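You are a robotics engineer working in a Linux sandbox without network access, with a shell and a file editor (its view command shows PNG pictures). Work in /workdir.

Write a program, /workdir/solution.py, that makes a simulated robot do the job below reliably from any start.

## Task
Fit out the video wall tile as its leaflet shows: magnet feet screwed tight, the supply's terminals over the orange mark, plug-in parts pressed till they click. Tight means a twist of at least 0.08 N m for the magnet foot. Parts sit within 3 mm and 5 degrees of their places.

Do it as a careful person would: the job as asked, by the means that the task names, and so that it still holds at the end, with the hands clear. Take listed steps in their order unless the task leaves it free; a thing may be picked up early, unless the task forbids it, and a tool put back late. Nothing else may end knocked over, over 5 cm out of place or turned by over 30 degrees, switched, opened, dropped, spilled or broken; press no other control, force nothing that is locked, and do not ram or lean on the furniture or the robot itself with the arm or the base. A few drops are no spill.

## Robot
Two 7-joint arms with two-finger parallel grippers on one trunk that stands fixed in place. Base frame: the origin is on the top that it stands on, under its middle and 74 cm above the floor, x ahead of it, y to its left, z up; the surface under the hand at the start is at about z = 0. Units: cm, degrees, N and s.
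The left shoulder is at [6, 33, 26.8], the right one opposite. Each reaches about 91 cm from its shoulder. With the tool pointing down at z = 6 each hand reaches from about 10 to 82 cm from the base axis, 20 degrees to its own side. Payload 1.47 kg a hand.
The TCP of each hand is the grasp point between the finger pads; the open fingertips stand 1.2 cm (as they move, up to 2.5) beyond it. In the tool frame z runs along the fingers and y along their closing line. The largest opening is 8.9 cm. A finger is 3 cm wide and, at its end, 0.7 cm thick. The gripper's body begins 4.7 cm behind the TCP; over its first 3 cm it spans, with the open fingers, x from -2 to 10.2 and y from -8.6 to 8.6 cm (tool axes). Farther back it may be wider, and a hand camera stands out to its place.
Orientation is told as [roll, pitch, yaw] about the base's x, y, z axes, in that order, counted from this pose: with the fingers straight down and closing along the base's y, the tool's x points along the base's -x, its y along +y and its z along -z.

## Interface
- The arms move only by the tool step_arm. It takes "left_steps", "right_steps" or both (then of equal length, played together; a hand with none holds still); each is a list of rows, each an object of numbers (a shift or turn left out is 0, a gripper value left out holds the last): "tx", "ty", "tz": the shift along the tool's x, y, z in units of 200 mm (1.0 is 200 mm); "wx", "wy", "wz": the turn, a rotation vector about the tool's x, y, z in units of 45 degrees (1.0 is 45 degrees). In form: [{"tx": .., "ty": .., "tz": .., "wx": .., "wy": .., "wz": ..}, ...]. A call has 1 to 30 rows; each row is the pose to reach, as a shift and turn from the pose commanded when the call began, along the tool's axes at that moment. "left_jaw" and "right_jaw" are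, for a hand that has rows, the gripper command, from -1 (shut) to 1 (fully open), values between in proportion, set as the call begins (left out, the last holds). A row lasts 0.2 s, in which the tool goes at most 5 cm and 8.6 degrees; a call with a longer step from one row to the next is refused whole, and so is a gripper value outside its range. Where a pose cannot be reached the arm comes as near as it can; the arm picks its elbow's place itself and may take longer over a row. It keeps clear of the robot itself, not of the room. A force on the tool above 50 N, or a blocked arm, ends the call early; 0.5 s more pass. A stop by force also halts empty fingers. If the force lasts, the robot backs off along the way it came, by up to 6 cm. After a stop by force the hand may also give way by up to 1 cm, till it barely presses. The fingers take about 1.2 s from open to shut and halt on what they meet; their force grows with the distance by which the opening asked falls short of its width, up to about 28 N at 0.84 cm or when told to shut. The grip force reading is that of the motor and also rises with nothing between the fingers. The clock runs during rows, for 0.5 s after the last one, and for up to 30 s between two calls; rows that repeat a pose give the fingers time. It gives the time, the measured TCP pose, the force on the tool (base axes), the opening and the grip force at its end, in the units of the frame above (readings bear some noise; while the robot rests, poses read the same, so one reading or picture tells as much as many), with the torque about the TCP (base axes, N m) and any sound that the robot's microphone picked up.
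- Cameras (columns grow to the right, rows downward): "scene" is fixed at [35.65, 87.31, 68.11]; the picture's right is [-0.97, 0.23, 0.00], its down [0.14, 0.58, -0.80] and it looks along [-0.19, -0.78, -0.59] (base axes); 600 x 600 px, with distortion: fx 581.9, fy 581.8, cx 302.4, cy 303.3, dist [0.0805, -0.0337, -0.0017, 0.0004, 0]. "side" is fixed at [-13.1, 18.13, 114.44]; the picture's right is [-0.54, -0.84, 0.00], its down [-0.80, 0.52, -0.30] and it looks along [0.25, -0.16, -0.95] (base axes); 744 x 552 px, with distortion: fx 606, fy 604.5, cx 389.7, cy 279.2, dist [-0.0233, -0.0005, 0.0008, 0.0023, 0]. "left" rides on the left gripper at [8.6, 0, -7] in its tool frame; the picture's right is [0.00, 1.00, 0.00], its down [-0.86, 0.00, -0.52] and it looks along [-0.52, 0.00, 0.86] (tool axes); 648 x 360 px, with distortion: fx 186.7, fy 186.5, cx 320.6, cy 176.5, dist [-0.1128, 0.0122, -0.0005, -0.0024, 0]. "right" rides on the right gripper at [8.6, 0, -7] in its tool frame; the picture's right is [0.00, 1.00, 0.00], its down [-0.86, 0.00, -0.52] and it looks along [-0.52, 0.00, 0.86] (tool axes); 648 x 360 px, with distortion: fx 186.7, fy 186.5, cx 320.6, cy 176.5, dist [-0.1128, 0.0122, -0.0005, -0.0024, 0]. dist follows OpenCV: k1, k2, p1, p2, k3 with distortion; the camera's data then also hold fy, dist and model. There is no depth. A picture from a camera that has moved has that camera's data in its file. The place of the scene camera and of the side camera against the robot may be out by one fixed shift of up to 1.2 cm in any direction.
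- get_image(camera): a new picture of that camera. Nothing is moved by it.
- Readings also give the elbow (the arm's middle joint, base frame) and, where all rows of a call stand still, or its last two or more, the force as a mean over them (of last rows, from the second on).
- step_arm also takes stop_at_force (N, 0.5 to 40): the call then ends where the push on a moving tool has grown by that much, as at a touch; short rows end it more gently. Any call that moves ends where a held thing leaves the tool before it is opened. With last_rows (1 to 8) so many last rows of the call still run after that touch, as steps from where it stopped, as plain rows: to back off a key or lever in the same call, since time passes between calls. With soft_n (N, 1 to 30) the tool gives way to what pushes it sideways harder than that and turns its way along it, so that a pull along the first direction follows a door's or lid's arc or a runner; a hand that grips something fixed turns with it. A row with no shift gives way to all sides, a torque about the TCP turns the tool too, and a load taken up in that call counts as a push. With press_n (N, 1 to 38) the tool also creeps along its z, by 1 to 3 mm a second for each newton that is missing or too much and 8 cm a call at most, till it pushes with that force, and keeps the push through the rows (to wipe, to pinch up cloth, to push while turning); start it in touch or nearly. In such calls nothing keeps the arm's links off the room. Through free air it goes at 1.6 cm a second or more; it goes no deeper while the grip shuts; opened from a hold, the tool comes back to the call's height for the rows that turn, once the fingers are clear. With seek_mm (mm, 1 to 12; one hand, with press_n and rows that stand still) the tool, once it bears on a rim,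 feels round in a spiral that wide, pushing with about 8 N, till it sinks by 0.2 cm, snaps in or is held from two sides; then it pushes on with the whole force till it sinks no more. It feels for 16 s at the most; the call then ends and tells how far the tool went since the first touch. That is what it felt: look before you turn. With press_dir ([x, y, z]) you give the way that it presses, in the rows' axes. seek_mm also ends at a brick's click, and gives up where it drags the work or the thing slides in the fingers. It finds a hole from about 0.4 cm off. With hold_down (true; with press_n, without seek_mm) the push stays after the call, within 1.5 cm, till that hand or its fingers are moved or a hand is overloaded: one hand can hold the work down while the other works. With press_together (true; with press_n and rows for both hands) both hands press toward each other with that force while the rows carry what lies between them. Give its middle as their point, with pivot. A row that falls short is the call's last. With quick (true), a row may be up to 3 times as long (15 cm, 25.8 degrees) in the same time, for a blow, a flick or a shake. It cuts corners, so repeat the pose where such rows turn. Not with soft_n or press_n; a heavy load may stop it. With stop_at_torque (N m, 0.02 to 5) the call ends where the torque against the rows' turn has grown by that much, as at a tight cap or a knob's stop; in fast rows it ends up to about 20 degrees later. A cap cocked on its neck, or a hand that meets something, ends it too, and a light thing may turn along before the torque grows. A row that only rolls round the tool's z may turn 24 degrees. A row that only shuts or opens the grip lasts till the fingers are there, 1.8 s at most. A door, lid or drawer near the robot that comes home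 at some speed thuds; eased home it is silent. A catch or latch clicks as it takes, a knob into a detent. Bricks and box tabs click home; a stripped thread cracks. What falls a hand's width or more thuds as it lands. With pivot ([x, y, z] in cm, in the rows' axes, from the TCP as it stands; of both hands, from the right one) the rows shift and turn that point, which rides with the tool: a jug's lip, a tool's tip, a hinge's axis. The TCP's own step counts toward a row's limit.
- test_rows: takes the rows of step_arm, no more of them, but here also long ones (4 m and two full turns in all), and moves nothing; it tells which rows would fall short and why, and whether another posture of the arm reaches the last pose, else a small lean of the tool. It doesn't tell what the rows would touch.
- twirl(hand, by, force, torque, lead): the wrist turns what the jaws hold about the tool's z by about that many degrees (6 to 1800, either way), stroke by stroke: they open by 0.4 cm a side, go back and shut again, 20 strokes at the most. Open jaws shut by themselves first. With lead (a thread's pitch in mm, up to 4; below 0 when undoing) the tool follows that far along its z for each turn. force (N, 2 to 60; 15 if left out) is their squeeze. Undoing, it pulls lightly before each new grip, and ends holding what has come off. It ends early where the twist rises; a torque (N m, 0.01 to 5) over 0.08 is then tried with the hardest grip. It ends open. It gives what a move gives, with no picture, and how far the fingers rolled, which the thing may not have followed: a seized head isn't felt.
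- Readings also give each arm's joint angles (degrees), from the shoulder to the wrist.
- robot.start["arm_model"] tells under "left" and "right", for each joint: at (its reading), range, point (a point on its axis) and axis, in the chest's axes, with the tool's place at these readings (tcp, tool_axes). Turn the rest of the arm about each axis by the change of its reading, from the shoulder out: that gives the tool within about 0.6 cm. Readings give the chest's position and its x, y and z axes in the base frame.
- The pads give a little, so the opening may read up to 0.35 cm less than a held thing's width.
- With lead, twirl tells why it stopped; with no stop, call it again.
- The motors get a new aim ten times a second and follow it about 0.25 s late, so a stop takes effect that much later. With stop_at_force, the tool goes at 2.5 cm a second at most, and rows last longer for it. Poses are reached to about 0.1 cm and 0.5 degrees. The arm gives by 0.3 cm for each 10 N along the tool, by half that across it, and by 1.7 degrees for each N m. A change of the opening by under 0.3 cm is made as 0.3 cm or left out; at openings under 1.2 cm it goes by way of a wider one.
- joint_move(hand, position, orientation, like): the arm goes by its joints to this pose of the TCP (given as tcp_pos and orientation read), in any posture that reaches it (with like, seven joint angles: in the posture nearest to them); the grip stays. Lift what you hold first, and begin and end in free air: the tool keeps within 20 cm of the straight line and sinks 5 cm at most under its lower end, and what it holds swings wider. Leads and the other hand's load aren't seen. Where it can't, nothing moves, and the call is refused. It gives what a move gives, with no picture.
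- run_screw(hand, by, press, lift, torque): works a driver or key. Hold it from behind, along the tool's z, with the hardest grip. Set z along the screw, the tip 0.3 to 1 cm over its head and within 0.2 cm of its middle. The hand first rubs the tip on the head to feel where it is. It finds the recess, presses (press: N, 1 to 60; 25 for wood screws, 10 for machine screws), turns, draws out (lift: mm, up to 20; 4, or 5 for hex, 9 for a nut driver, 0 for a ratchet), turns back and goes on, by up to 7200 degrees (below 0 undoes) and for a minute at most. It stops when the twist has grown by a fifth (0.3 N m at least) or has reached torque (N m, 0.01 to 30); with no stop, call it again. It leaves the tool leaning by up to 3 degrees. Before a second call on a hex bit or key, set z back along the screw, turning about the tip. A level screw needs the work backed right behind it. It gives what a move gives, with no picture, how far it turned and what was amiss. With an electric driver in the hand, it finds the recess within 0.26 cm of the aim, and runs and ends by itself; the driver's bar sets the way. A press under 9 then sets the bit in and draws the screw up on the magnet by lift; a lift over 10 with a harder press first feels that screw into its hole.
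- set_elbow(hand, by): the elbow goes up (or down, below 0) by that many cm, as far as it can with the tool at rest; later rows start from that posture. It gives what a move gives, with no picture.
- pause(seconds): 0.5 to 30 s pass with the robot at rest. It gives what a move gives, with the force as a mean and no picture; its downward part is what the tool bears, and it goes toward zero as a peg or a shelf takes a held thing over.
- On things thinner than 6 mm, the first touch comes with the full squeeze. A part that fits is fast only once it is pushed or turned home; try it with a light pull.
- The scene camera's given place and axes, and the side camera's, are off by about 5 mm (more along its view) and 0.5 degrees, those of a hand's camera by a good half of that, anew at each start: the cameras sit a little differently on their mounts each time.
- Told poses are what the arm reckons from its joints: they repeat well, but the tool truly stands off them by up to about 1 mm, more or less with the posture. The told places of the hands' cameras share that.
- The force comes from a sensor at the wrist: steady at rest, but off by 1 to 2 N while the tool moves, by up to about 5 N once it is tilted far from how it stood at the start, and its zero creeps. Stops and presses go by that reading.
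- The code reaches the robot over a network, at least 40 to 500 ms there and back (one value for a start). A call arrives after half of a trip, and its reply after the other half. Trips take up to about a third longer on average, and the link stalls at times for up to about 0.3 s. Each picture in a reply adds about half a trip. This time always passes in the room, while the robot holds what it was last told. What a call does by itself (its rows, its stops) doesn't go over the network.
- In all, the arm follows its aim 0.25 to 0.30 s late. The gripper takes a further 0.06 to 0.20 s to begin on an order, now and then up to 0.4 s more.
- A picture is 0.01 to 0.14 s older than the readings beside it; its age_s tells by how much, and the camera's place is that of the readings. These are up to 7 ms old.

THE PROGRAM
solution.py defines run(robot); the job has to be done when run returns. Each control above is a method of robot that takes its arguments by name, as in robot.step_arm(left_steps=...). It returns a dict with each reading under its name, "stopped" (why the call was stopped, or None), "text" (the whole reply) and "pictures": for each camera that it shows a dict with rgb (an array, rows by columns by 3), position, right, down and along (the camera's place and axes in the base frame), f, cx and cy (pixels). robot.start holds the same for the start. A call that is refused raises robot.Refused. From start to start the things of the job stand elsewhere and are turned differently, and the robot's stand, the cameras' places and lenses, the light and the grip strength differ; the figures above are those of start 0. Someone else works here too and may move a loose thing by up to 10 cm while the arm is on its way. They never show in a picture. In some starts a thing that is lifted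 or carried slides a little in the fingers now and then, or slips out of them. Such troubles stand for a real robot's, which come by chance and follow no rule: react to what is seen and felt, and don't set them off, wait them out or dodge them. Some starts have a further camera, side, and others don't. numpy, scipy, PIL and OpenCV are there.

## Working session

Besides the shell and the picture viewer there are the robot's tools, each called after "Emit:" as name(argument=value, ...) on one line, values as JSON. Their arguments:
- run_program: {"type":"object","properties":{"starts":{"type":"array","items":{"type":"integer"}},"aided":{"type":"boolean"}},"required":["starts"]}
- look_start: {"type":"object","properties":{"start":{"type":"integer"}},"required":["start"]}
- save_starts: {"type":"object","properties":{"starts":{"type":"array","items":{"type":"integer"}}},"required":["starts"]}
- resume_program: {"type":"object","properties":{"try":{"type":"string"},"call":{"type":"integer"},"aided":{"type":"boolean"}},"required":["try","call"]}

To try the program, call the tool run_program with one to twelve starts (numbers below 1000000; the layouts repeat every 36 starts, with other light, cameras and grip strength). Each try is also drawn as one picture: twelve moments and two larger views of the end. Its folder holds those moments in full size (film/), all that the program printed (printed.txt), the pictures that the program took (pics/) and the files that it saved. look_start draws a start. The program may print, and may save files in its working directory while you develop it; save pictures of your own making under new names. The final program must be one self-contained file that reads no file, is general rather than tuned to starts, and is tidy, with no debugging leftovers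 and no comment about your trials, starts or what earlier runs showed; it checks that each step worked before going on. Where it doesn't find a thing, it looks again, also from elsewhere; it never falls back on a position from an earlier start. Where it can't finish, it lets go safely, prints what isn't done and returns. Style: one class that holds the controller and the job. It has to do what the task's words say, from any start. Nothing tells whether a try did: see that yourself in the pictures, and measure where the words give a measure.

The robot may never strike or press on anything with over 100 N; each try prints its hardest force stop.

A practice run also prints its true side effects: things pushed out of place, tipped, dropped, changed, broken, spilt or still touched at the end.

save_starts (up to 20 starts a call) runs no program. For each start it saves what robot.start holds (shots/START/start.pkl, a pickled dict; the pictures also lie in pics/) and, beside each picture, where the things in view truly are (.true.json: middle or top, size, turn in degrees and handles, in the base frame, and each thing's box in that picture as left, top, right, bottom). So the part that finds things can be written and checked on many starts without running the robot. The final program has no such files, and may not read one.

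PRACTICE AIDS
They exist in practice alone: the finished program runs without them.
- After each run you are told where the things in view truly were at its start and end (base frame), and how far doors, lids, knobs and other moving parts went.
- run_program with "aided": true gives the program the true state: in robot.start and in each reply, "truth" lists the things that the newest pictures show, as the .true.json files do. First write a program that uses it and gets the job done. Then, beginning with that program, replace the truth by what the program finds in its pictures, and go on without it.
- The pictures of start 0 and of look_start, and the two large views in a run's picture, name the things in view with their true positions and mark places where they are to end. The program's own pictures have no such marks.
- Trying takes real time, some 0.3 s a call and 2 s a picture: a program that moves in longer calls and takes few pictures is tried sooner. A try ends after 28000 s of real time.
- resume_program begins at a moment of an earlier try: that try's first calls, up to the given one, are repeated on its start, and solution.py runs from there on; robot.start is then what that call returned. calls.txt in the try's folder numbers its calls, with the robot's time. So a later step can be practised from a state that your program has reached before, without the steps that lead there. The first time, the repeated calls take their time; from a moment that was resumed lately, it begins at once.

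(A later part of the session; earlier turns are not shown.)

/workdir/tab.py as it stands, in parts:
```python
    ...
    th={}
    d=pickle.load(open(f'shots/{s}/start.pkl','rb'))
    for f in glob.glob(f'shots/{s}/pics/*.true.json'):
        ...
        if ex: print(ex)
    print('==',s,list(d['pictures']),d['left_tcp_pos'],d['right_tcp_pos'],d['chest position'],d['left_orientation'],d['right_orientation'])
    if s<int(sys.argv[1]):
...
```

```bash
cd /workdir; mkdir -p v; cat > mont.py <<'E'
import pickle,cv2,numpy as np
def mont(ims,cols,w):
    o=[]
    h=int(ims[0].shape[0]*w/ims[0].shape[1])
    for im in ims: o.append(cv2.resize(im,(w,h),interpolation=cv2.INTER_AREA if w<im.shape[1] else cv2.INTER_CUBIC))
    while len(o)%cols: o.append(o[0]*0)
    return np.vstack([np.hstack(o[i:i+cols]) for i in range(0,len(o),cols)])
if __name__=='__main__':
  for cam in('scene','side'):
    ims=[]
    for s in range(12):
        d=pickle.load(open(f'shots/{s}/start.pkl','rb'))
        im=d['pictures'][cam]['rgb'][:,:,::-1].copy()
        cv2.putText(im,str(s),(10,40),0,1.3,(0,255,255),3)
        ims.append(im)
    cv2.imwrite(f'v/m_{cam}.png',mont(ims,4,450))
E
python3 mont.py
```

```text
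(no output)
```

View /workdir/v/m_scene.png

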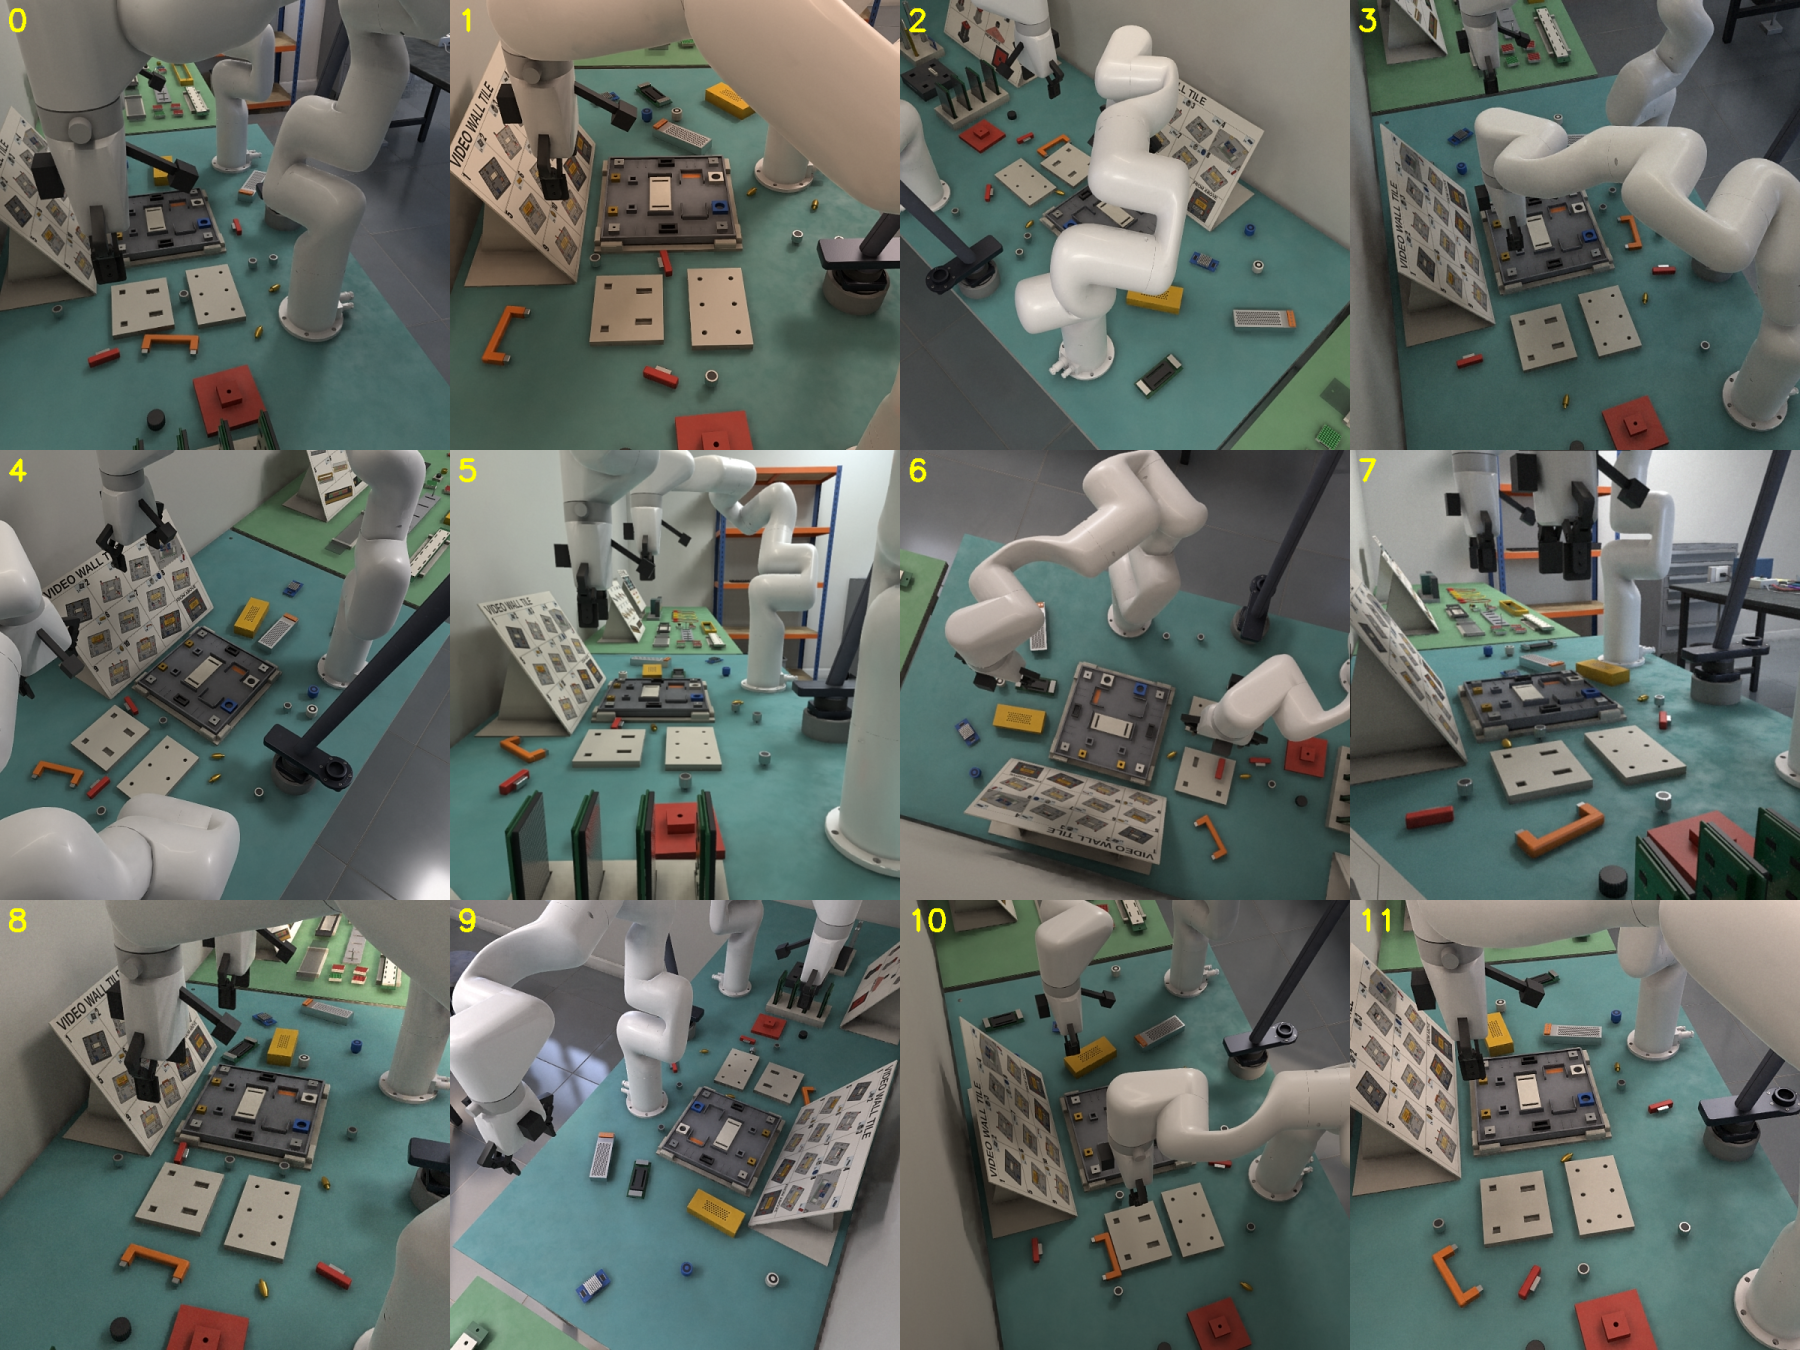

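View /workdir/v/m_side.png

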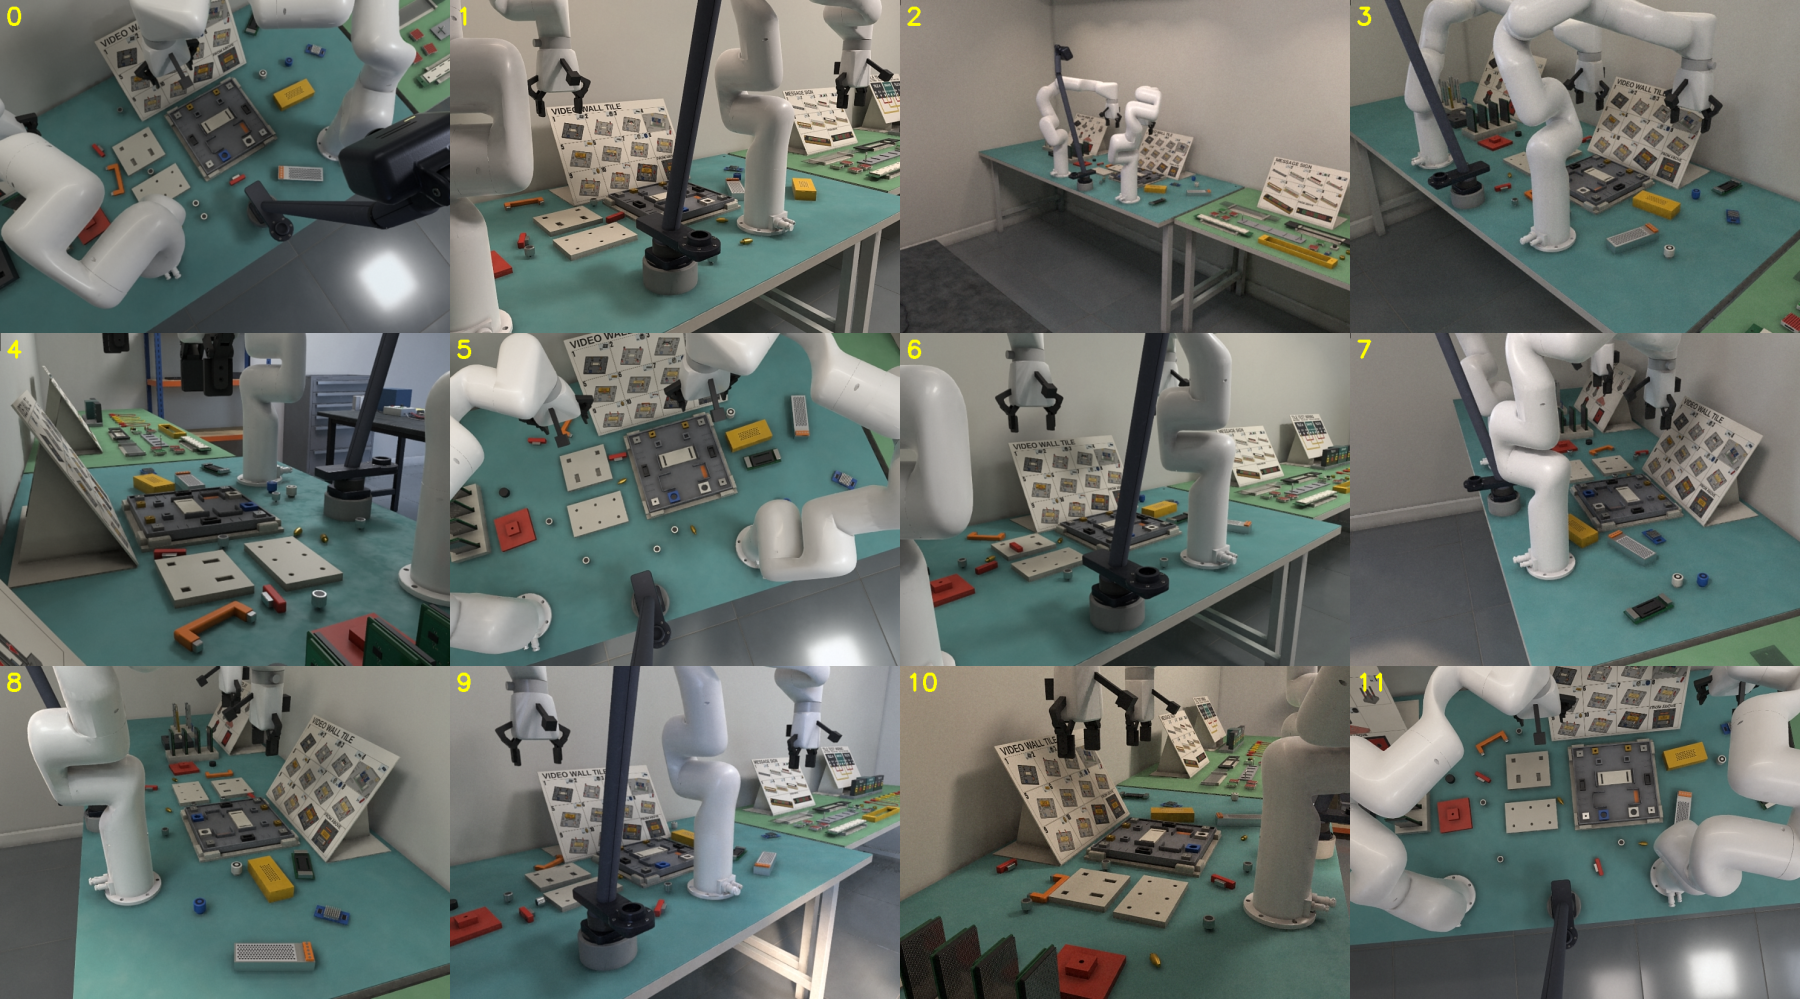

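```bash
cd /workdir; cat > base.py <<'E'
import numpy as np, cv2, pickle
from scipy.spatial.transform import Rotation as Rot
R0=np.diag([-1.,1.,-1.])
def ori2R(o): return Rot.from_euler('xyz',o,degrees=True).as_matrix()@R0
def R2ori(R): return Rot.from_matrix(R@R0).as_euler('xyz',degrees=True)
class B:
    def __init__(s,robot):
        s.r=robot; s.last=robot.start; s.pics=[]
        s.cmd={h:s.meas(h) for h in('left','right')}
    def meas(s,h): return np.array(s.last[h+'_tcp_pos'],float),ori2R(s.last[h+'_orientation'])
    def rows(s,h,p,R,v=4.5,w=8.0):
        p0,Ra=s.cmd[h]; d=Ra.T@(np.array(p,float)-p0); rv=Rot.from_matrix(Ra.T@R).as_rotvec(degrees=True)
        n=max(1,int(np.ceil(max(np.linalg.norm(d)/v,np.linalg.norm(rv)/w))))
        return [dict(zip(('tx','ty','tz','wx','wy','wz'),map(float,np.r_[d/20,rv/45]*i/n))) for i in range(1,n+1)]
    def go(s,h,p,R=None,jaw=None,v=4.5,w=8.,**kw):
        if R is None: R=s.cmd[h][1]
        rows=s.rows(h,p,R,v,w)
        if len(rows)>30:
            p0,Ra=s.cmd[h]
            s.go(h,(p0+np.array(p))/2,Ra@Rot.from_rotvec(Rot.from_matrix(Ra.T@R).as_rotvec()/2).as_matrix(),jaw,v,w,**kw)
            return s.go(h,p,R,jaw,v,w,**kw)
        a={h+'_steps':rows}
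        if jaw is not None: a[h+'_jaw']=jaw
        s.last=s.r.step_arm(**a,**kw)
        m=s.meas(h)
        if s.last['stopped'] or np.linalg.norm(m[0]-p)>0.5:
            print('  short',h,p,m[0],s.last['stopped']); s.cmd[h]=m
        else: s.cmd[h]=(np.array(p,float),R)
        return s.last
    def snap(s,cam,tag=''):
        r=s.r.get_image(camera=cam); p=r['pictures'][cam]
        s.pics.append(dict(p,tag=tag,cam=cam,truth=r.get('truth'),rd={k:v for k,v in s.last.items() if k not in('pictures',)}))
        return p
    def dump(s): pickle.dump(s.pics,open('pics.pkl','wb'))
E
cat > job.py <<'E'
def run(robot):
    b=B(robot)
    print([a for a in dir(robot) if not a.startswith('_')])
    r=b.go('right',[36,-3.9,28],ori2R([0,0,0]))
    print(r['text']); print(list(r), list(r.get('pictures',{})))
    b.snap('right')
    r=robot.get_image(camera='right'); print(r['text'],list(r))
    n=np.array([-0.87,0,0.5])
    R=ori2R([0,-29,0])
    for z in (21,13,7):
        for y in ((10,1,-9,-18) if z!=13 else (-18,-9,1,10)):
            t=np.array([47.45+z*0.577,y,z]); c=t+n*15.5
            p=c-R@np.array([8.6,0,-7])
            b.go('right',p,R); b.snap('right')
    b.go('right',[36,-3.9,25],ori2R([0,0,0]))
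    R=ori2R([0,25,0])
    for c in ([31,-4,24],[37,-10,17],[25,-10,17],[25,2,17],[37,2,17]):
        b.go('right',np.array(c)-R@np.array([8.6,0,-7]),R); b.snap('right')
    b.dump()
E
cat base.py job.py > solution.py
```

```text
(no output)
```

Emit:
run_program(starts=[0], aided=true)

```text
start 0: the program ran to its end; ended at 28 s after 38 calls; force stops 0; side effects: none; picture: runs/004_start0/film.png
truly, at the start (base frame, cm): power supply middle [3.6, -16.5, 1.5], turned 55.0 degrees; hub cover middle [27.8, -31.1, 1.5], turned -95.0 degrees; magnet foot middle [54.5, 21.3, 1.2], turned -119.0 degrees; magnet foot middle [8.3, 16.2, 1.2], turned -174.0 degrees; magnet foot middle [29.8, 23.0, 1.2], turned -123.0 degrees; magnet foot middle [13.2, 16.2, 1.2], turned -156.0 degrees; locating pin middle [17.2, 34.8, 0.7], turned 54.0 degrees; locating pin middle [10.6, 24.3, 0.7], turned -157.0 degrees; side lock middle [46.0, 33.7, 0.8], turned -79.0 degrees; side lock middle [13.2, 1.1, 0.8], turned -3.0 degrees; power inlet middle [39.2, -37.2, 1.4], turned -96.0 degrees; power outlet middle [40.0, -26.7, 1.4], turned 93.0 degrees; carrying handle middle [34.1, 34.1, 0.7], turned -15.0 degrees; hub board middle [60.3, -36.9, 0.9], turned -52.0 degrees; receiving card middle [38.5, -48.6, 0.8], turned 37.0 degrees; tile leaflet middle [57.1, -3.9, 13.3], turned -90.0 degrees
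truly, at the end (base frame, cm): power supply middle [3.6, -16.5, 1.5], turned 55.0 degrees; hub cover middle [27.8, -31.1, 1.5], turned -95.0 degrees; magnet foot middle [54.5, 21.3, 1.2], turned -119.0 degrees; magnet foot middle [8.3, 16.2, 1.2], turned -174.0 degrees; magnet foot middle [29.8, 23.0, 1.2], turned -123.0 degrees; magnet foot middle [13.2, 16.2, 1.2], turned -156.0 degrees; locating pin middle [17.2, 34.8, 0.7], turned 54.0 degrees; locating pin middle [10.6, 24.3, 0.7], turned -157.0 degrees; side lock middle [46.0, 33.7, 0.8], turned -79.0 degrees; side lock middle [13.2, 1.1, 0.8], turned -3.0 degrees; power inlet middle [39.2, -37.2, 1.4], turned -96.0 degrees; power outlet middle [40.0, -26.7, 1.4], turned 93.0 degrees; carrying handle middle [34.1, 34.1, 0.7], turned -15.0 degrees; hub board middle [60.3, -36.9, 0.9], turned -52.0 degrees; receiving card middle [38.5, -48.6, 0.8], turned 37.0 degrees; video wall tile middle [31.5, -4.0, 2.2], turned -90.0 degrees
['Refused', 'start']
time: 1.2
left_tcp_pos: [40.11, 45.12, 33.96]
left_orientation: [0.0, 0.0, 0.0]
left_wrist_force: [-0.1, 0.0, 0.0]
left_moment: [0.0, -0.02, 0.0]
left_width: 8.88
left_gripper_force: 0.0
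left_joint angles: [-32.9, -23.1, 10.7, 120.8, 4.2, 82.0, 156.3]
left_elbow: [0.89, 28.51, 55.79]
right_tcp_pos: [35.98, -3.96, 28.0]
right_orientation: [0.1, -0.1, 0.0]
right_wrist_force: [-0.1, 0.4, -0.1]
right_moment: [-0.06, 0.0, 0.01]
right_width: 8.88
right_gripper_force: 0.1
right_joint angles: [42.1, -11.8, 1.8, 120.9, 0.5, 70.7, -136.3]
right_elbow: [5.32, -33.41, 56.62]
right joints allow a turn about the tool's z of: [320.0, -40.0]
chest position: [-0.0, -0.01, 26.8]
chest axes: [[1.0, 0.0, 0.0], [0.0, 1.0, 0.0], [0.0, 0.0, 1.0]]
['stopped', 'text', 'time', 'left_tcp_pos', 'left_orientation', 'left_wrist_force', 'left_moment', 'left_width', 'left_gripper_force', 'left_joint angles', 'left_elbow', 'right_tcp_pos', 'right_orientation', 'right_wrist_force', 'right_moment', 'right_width', 'right_gripper_force', 'right_joint angles', 'right_elbow', "right joints allow a turn about the tool's z of", 'chest position', 'chest axes', 'truth', 'pictures'] []
taken ['stopped', 'text', 'taken', 'truth', 'pictures']
```

```bash
cd /workdir; ls runs/004_start0 runs/004_start0/pics | head -60; cat > show.py <<'E'
import pickle,sys,cv2,numpy as np
from mont import mont
P=pickle.load(open(sys.argv[1]+'/pics.pkl','rb'))
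idx=eval(sys.argv[2]); cols=int(sys.argv[3]); w=int(sys.argv[4])
ims=[]
for i in idx:
    im=P[i]['rgb'][:,:,::-1]
    if P[i]['cam'] in('left','right'): im=im[::-1,::-1]
    im=im.copy(); cv2.putText(im,f"{i} {P[i]['tag']}",(5,20),0,.6,(0,255,255),1); ims.append(im)
cv2.imwrite('v/a.png',mont(ims,cols,w))
E
find runs/004_start0 -name '*.pkl'
```

```text
runs/004_start0:
calls.txt
film
film.png
pics
pics.pkl
printed.txt
solution.py

runs/004_start0/pics:
000_left.json
000_left.png
000_right.json
000_right.png
000_scene.json
000_scene.png
000_side.json
000_side.png
002_right.json
002_right.png
003_right.json
003_right.png
005_right.json
005_right.png
008_right.json
008_right.png
010_right.json
010_right.png
012_right.json
012_right.png
014_right.json
014_right.png
017_right.json
017_right.png
019_right.json
019_right.png
021_right.json
021_right.png
023_right.json
023_right.png
025_right.json
025_right.png
028_right.json
028_right.png
030_right.json
030_right.png
034_right.json
034_right.png
036_right.json
036_right.png
038_right.json
038_right.png
040_right.json
040_right.png
043_right.json
043_right.png
runs/004_start0/pics.pkl
```

```bash
cd /workdir; cat > rect.py <<'E'
import pickle,sys,cv2,numpy as np
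def proj(p,X):
    d=X-p['position']; x=d@p['right']; y=d@p['down']; z=d@p['along']
    z=np.where(z>1e-3,z,1e-3); x=x/z;y=y/z; k1,k2,p1,p2,k3=p['dist']; r=x*x+y*y
    g=1+k1*r+k2*r*r+k3*r**3
    u=x*g+2*p1*x*y+p2*(r+2*x*x); v=y*g+p1*(r+2*y*y)+2*p2*x*y
    return np.stack([p['f']*u+p['cx'],p['fy']*v+p['cy']],-1)
def rect(p,o,ex,ey,w,h,s,interp=cv2.INTER_CUBIC):
    a,b=np.meshgrid((np.arange(int(w*s))+.5)/s-w/2,(np.arange(int(h*s))+.5)/s-h/2)
    X=np.array(o,float)+a[...,None]*np.array(ex,float)+b[...,None]*np.array(ey,float)
    uv=proj(p,X).astype(np.float32)
    return cv2.remap(p['rgb'],uv[...,0],uv[...,1],interp)[:,:,::-1].copy()
E
python3 -c "
from rect import *
from mont import mont
P=pickle.load(open('runs/004_start0/pics.pkl','rb'))
i=1;ims={}
for r,z in enumerate((21,13,7)):
  for y in ((10,1,-9,-18) if z!=13 else (-18,-9,1,10)):
    zz={21:19.5,13:11.7,7:4.5}[z]
    yy={10:11.5,1:1.2,-9:-9,-18:-19.3}[y]
    ims[(r,-y)]=rect(P[i],[47.45+zz*.577,yy,zz],[0,-1,0],[-.5,0,-.866],12,11,40); i+=1
cv2.imwrite('v/a.png',mont([ims[k] for k in sorted(ims)],4,480))
"
```

```text
(no output)
```

View /workdir/v/a.png

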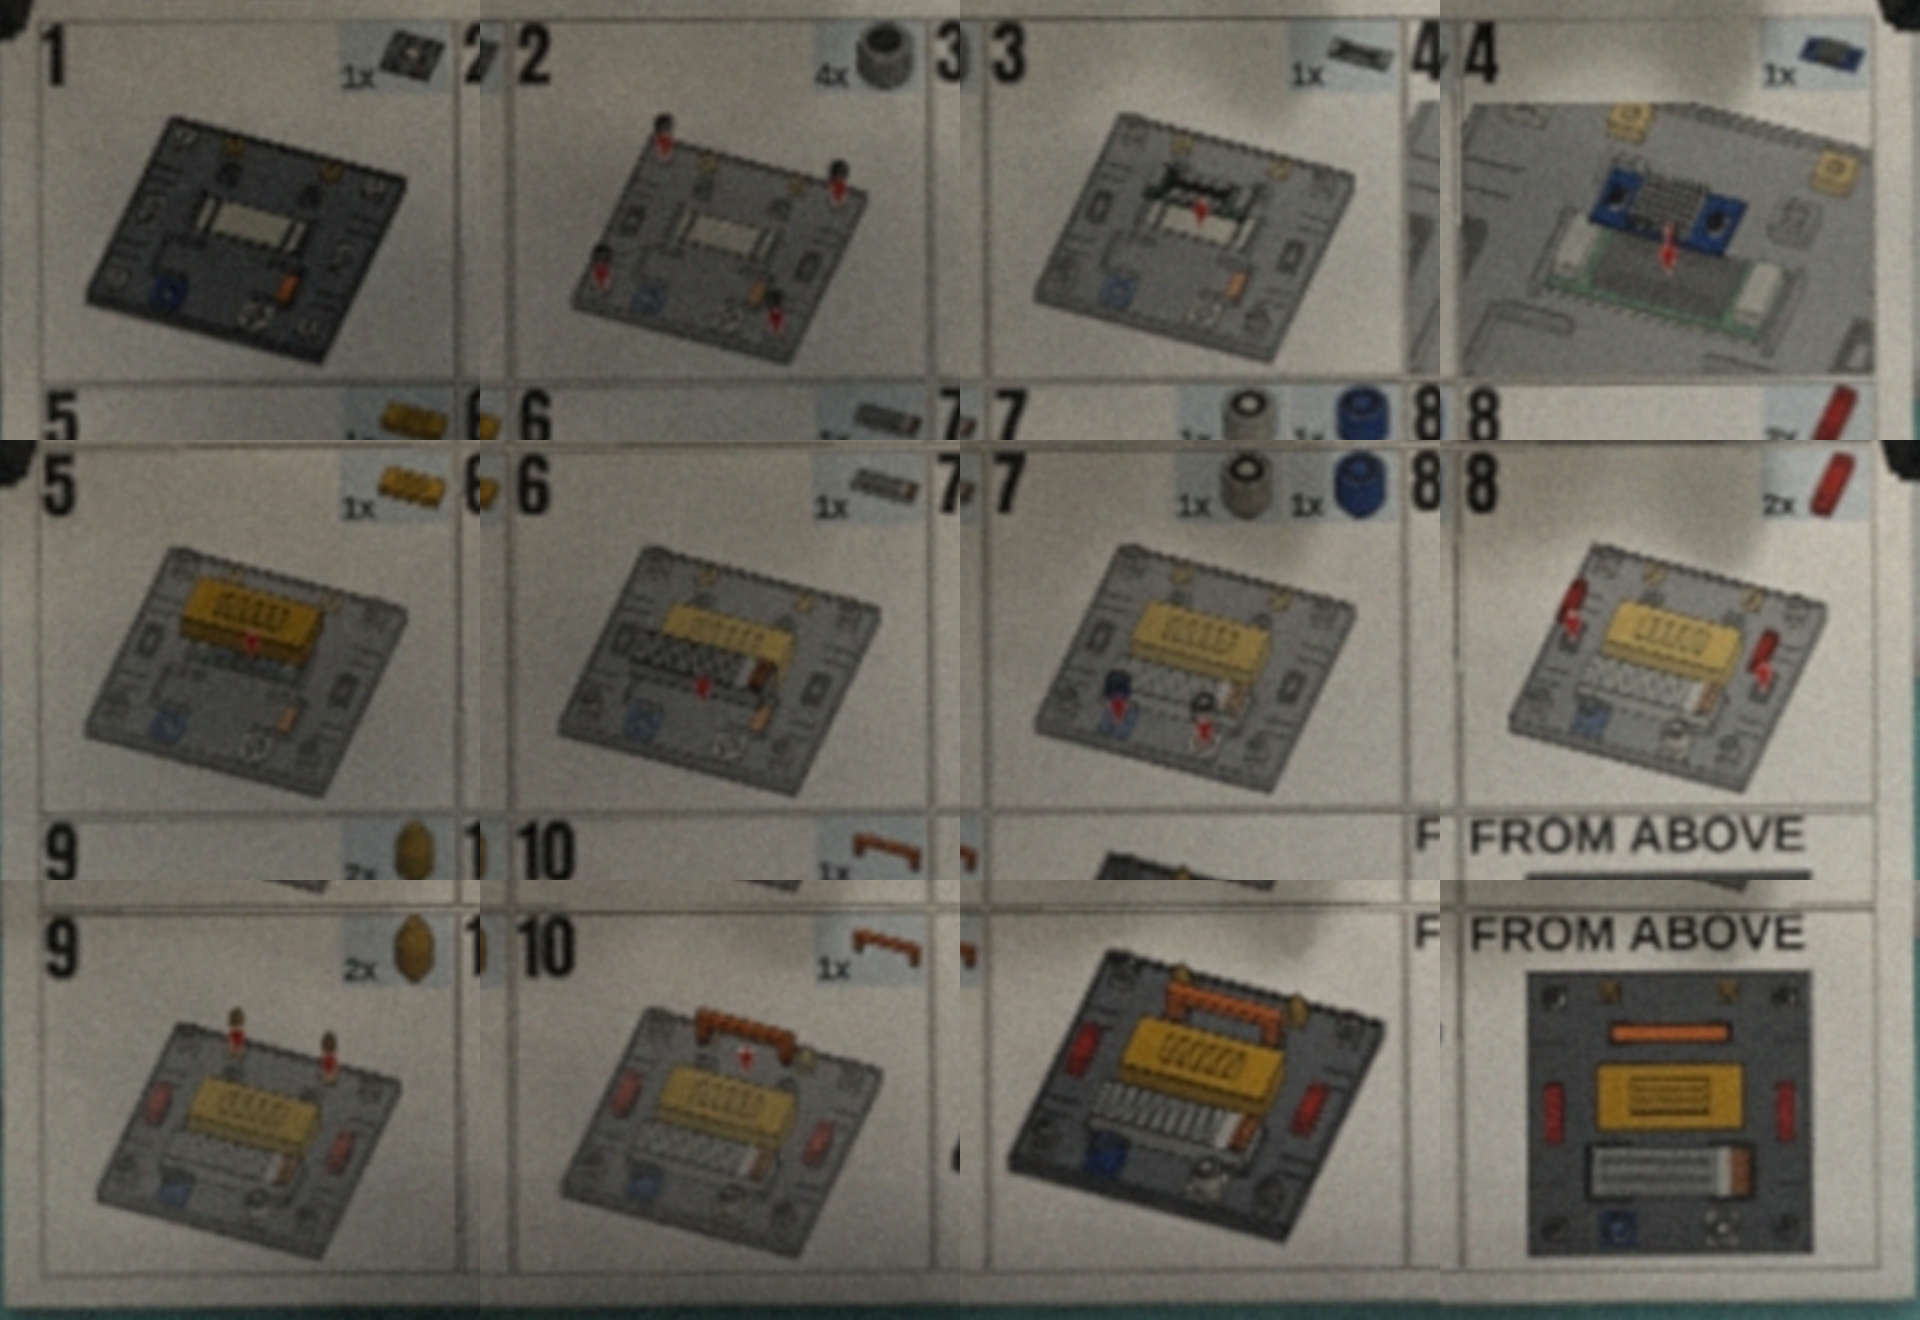

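```bash
cd /workdir; python3 -c "
from rect import *
from mont import mont
P=pickle.load(open('runs/004_start0/pics.pkl','rb'))
print(len(P)); print(P[13]['truth'])
ims=[rect(P[i],c,[0,-1,0],[-1,0,0],17,17,50) for i,c in ((17,[37.5,2,2.5]),(14,[37.5,-10,2.5]),(16,[25.5,2,2.5]),(15,[25.5,-10,2.5]))]
im=mont(ims,2,850)
im=np.clip((im/255.)**.7*300,0,255).astype(np.uint8)
cv2.imwrite('v/a.png',im)
"
```

```text
18
[{'name': 'power supply', 'centre': [3.6, -16.5, 1.5], 'size': [14.0, 4.4, 2.9], 'yaw': 55.0, 'tilt': 0, 'foot_top_z': [0.0, 2.9]}, {'name': 'hub cover', 'centre': [27.8, -31.1, 1.5], 'size': [12.9, 5.8, 3.0], 'yaw': -95.0, 'tilt': 0, 'foot_top_z': [0.0, 3.0]}, {'name': 'magnet foot', 'centre': [54.5, 21.3, 1.2], 'size': [2.0, 2.0, 2.3], 'yaw': -119.0, 'tilt': 0, 'foot_top_z': [0.0, 2.3]}, {'name': 'magnet foot', 'centre': [8.3, 16.2, 1.2], 'size': [2.0, 2.0, 2.3], 'yaw': -174.0, 'tilt': 0, 'foot_top_z': [0.0, 2.3]}, {'name': 'magnet foot', 'centre': [29.8, 23.0, 1.2], 'size': [2.0, 2.0, 2.3], 'yaw': -123.0, 'tilt': 0, 'foot_top_z': [0.0, 2.3]}, {'name': 'magnet foot', 'centre': [13.2, 16.2, 1.2], 'size': [2.0, 2.0, 2.3], 'yaw': -156.0, 'tilt': 0, 'foot_top_z': [0.0, 2.3]}, {'name': 'locating pin', 'centre': [17.2, 34.8, 0.7], 'size': [1.3, 1.3, 2.9], 'yaw': 54.0, 'tilt': 90, 'foot_top_z': [0.0, 1.3]}, {'name': 'locating pin', 'centre': [10.6, 24.3, 0.7], 'size': [1.3, 1.3, 2.9], 'yaw': -157.0, 'tilt': 90, 'foot_top_z': [0.0, 1.3]}, {'name': 'side lock', 'centre': [46.0, 33.7, 0.8], 'size': [1.6, 5.4, 2.1], 'yaw': -79.0, 'tilt': 90, 'foot_top_z': [0.0, 1.6]}, {'name': 'side lock', 'centre': [13.2, 1.1, 0.8], 'size': [1.6, 5.4, 2.1], 'yaw': -3.0, 'tilt': 90, 'foot_top_z': [0.0, 1.6]}, {'name': 'power inlet', 'centre': [39.2, -37.2, 1.4], 'size': [2.6, 2.6, 2.8], 'yaw':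 -96.0, 'tilt': 0, 'foot_top_z': [0.0, 2.8]}, {'name': 'power outlet', 'centre': [40.0, -26.7, 1.4], 'size': [2.6, 2.6, 2.8], 'yaw': 93.0, 'tilt': 0, 'foot_top_z': [0.0, 2.8]}, {'name': 'carrying handle', 'centre': [34.1, 34.1, 0.7], 'size': [10.4, 1.4, 4.2], 'yaw': -15.0, 'tilt': 90, 'foot_top_z': [0.0, 1.4]}, {'name': 'hub board', 'centre': [60.3, -36.9, 0.9], 'size': [10.8, 4.6, 1.7], 'yaw': -52.0, 'tilt': 0, 'foot_top_z': [0.0, 1.7]}, {'name': 'receiving card', 'centre': [38.5, -48.6, 0.8], 'size': [6.8, 3.6, 1.5], 'yaw': 37.0, 'tilt': 0, 'foot_top_z': [0.0, 1.5]}, {'name': 'video wall tile', 'centre': [31.5, -4.0, 2.2], 'size': [25.0, 25.0, 2.8], 'yaw': -90.0, 'tilt': 0, 'foot_top_z': [0.8, 3.6]}]
```

View /workdir/v/a.png

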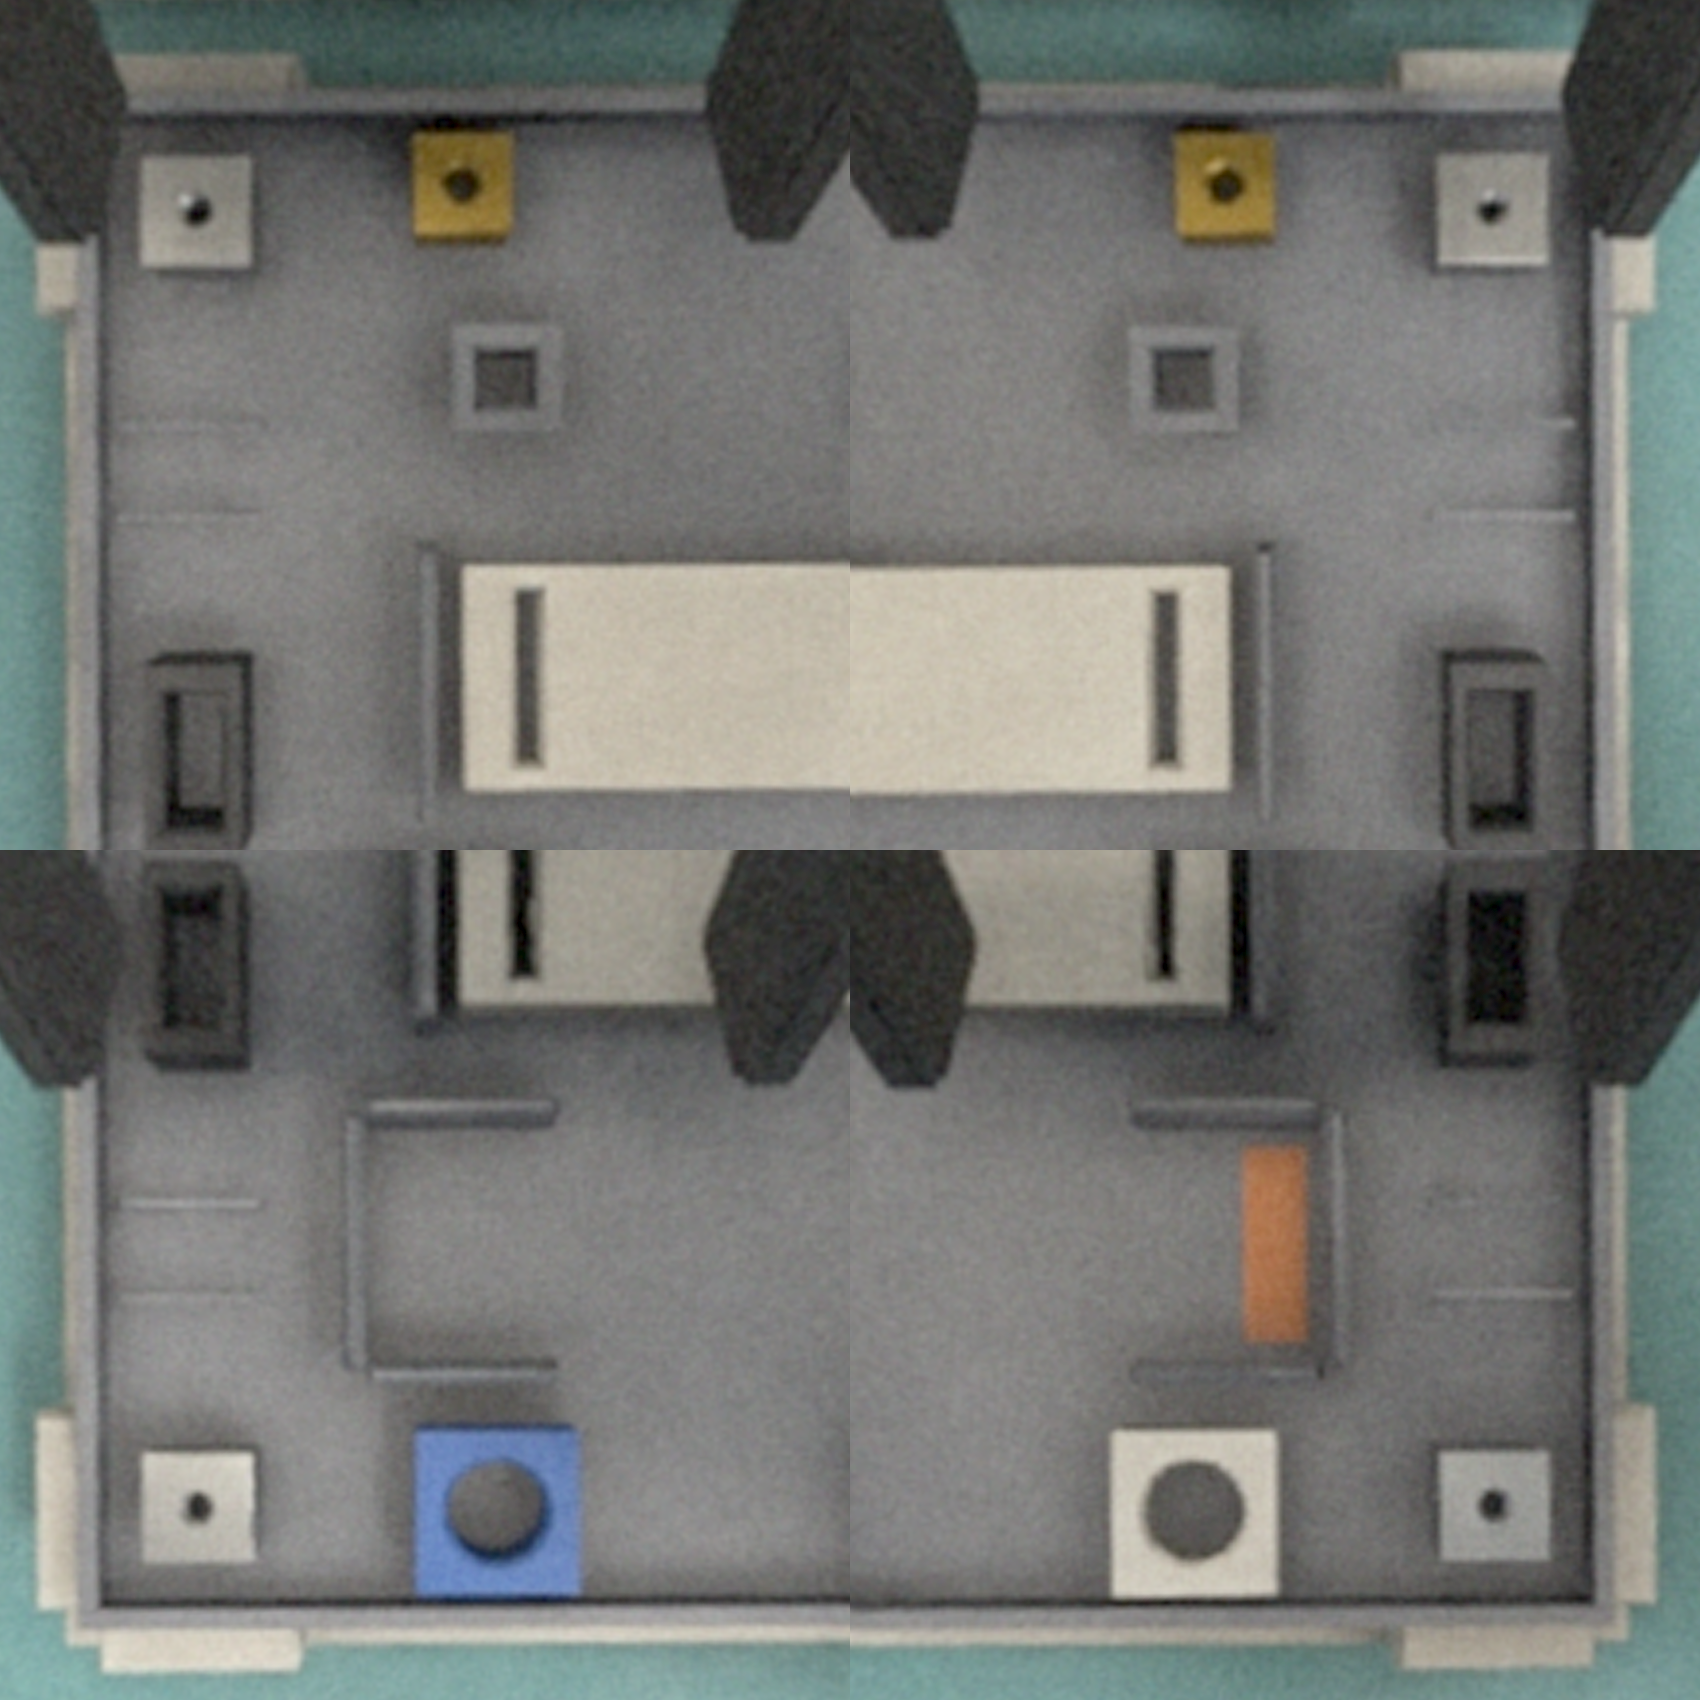

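```bash
cd /workdir; cat > job.py <<'E'
CAM=np.array([8.6,0,-7.])
def run(robot):
    b=B(robot)
    def look(h,t,yaw,pitch,dist,tag,ang=31):
        # target at 'ang' degrees off the tool's z, seen from the camera
        R=ori2R([0,pitch,yaw]); d=R@np.array([-np.sin(np.radians(ang)),0,np.cos(np.radians(ang))])
        p=np.array(t)-d*dist-R@CAM
        b.go(h,p,R); b.snap(h,tag)
    def up(h,xy,yaw=0): 
        p=b.cmd[h][0].copy(); p[2]=max(p[2],16); b.go(h,p); b.go(h,[xy[0],xy[1],16],ori2R([0,0,yaw]))
    h='right'
    # tile, oblique
    for t,tag in (([20.9,6.3,2.5],'boss'),([20.9,-9.3,2.5],'white'),([31.5,6.3,2.5],'locksock'),([32.5,-8.5,2.5],'hub')):
        up(h,t); look(h,t,0,0,14.5,tag,38)
    for t,tag in (([27.8,-31.1,1.5],'cover'),([39.2,-37.2,1.4],'inlet'),([40,-26.7,1.4],'outlet'),([38.5,-48.6,.8],'card'),([60.3,-36.9,.9],'board')):
        up(h,t); look(h,t,0,0,12.5,tag,5); look(h,t,0,0,15.5,tag,38)
    t=[3.6,-16.5,1.5]
    b.go(h,[35,-35,25],ori2R([0,0,0]))
    h='left'
    for t,tag in (([46,33.7,.8],'lock'),([34.1,34.1,.7],'handle'),([29.8,23,1.2],'foot'),([23,34.8,.7],'pin')):
        up(h,t); look(h,t,0,0,12.5,tag,5); look(h,t,0,0,15.5,tag,38)
    up(h,[30,20]); look(h,[39,21,1],0,15,15,'lockholder',15); look(h,[24.5,21,1],0,15,15,'footholder',15)
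    b.dump()
E
cat base.py job.py > solution.py
```

```text
(no output)
```

Emit:
run_program(starts=[0], aided=true)

```text
start 0: the program ran to its end; ended at 84 s after 77 calls; force stops 1, the hardest at 50 N; side effects: none; picture: runs/005_start0/film.png
truly, at the start (base frame, cm): power supply middle [3.6, -16.5, 1.5], turned 55.0 degrees; hub cover middle [27.8, -31.1, 1.5], turned -95.0 degrees; magnet foot middle [54.5, 21.3, 1.2], turned -119.0 degrees; magnet foot middle [8.3, 16.2, 1.2], turned -174.0 degrees; magnet foot middle [29.8, 23.0, 1.2], turned -123.0 degrees; magnet foot middle [13.2, 16.2, 1.2], turned -156.0 degrees; locating pin middle [17.2, 34.8, 0.7], turned 54.0 degrees; locating pin middle [10.6, 24.3, 0.7], turned -157.0 degrees; side lock middle [46.0, 33.7, 0.8], turned -79.0 degrees; side lock middle [13.2, 1.1, 0.8], turned -3.0 degrees; power inlet middle [39.2, -37.2, 1.4], turned -96.0 degrees; power outlet middle [40.0, -26.7, 1.4], turned 93.0 degrees; carrying handle middle [34.1, 34.1, 0.7], turned -15.0 degrees; hub board middle [60.3, -36.9, 0.9], turned -52.0 degrees; receiving card middle [38.5, -48.6, 0.8], turned 37.0 degrees; tile leaflet middle [57.1, -3.9, 13.3], turned -90.0 degrees
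truly, at the end (base frame, cm): power supply middle [3.6, -16.5, 1.5], turned 55.0 degrees; hub cover middle [27.8, -31.1, 1.5], turned -95.0 degrees; magnet foot middle [54.5, 21.3, 1.2], turned -119.0 degrees; magnet foot middle [8.3, 16.2, 1.2], turned -174.0 degrees; magnet foot middle [29.8, 23.0, 1.2], turned -123.0 degrees; magnet foot middle [13.2, 16.2, 1.2], turned -156.0 degrees; locating pin middle [17.2, 34.8, 0.7], turned 54.0 degrees; locating pin middle [10.6, 24.3, 0.7], turned -157.0 degrees; side lock middle [46.0, 33.7, 0.8], turned -79.0 degrees; side lock middle [13.2, 1.1, 0.8], turned -3.0 degrees; power inlet middle [39.2, -37.2, 1.4], turned -96.0 degrees; power outlet middle [40.0, -26.7, 1.4], turned 93.0 degrees; carrying handle middle [34.1, 34.1, 0.7], turned -15.0 degrees; hub board middle [60.3, -36.9, 0.9], turned -52.0 degrees; receiving card middle [38.5, -48.6, 0.8], turned 37.0 degrees; magnet holder middle [23.5, 23.0, 0.7], turned -90.0 degrees
  short right [ 67.81055322 -36.9          6.35243373] [ 64.42 -37.03  10.71] stopped in row 3 (right hand): the force on the tool passed its limit at 50 N (the readings are from after the stop); the commanded pose is now the measured one
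  short left [22.05724713 34.8         5.91416668] [26.25 34.85  5.97] None
```

```bash
cd /workdir; cat > crop.py <<'E'
from rect import *
from mont import mont
def crop(p,t,half,n=400,g=.7):
    t=np.array(t,float); d=t-p['position']; d/=np.linalg.norm(d)
    ex=-p['right']; ex=ex-d*(ex@d); ex/=np.linalg.norm(ex); ey=np.cross(d,ex)
    im=rect(p,t,ex,ey,2*half,2*half,n/(2*half))[:n,:n]
    im=cv2.resize(im,(n,n))
    return np.clip((im/255.)**g*290,0,255).astype(np.uint8)
E
python3 -c "
from crop import *
P=pickle.load(open('runs/005_start0/pics.pkl','rb'))
T=[([20.9,6.3,2.5],3),([20.9,-9.3,2.5],4),([31.5,6.3,2.5],4),([32.5,-8.5,2.5],5)]
for t in (([27.8,-31.1,1.5],8),([39.2,-37.2,1.4],3),([40,-26.7,1.4],3),([38.5,-48.6,.8],4.5),([60.3,-36.9,.9],7),([46,33.7,.8],4),([34.1,34.1,.7],6.5),([29.8,23,1.2],2.5),([17.2,34.8,.7],2.5)): T+=[t,t]
T+=[([39,21,1],9),([23.5,23,1],9)]
ims=[crop(p,*t,n=320) for p,t in zip(P,T)]
cv2.imwrite('v/a.png',mont(ims,6,320))
"
```

```text
(no output)
```

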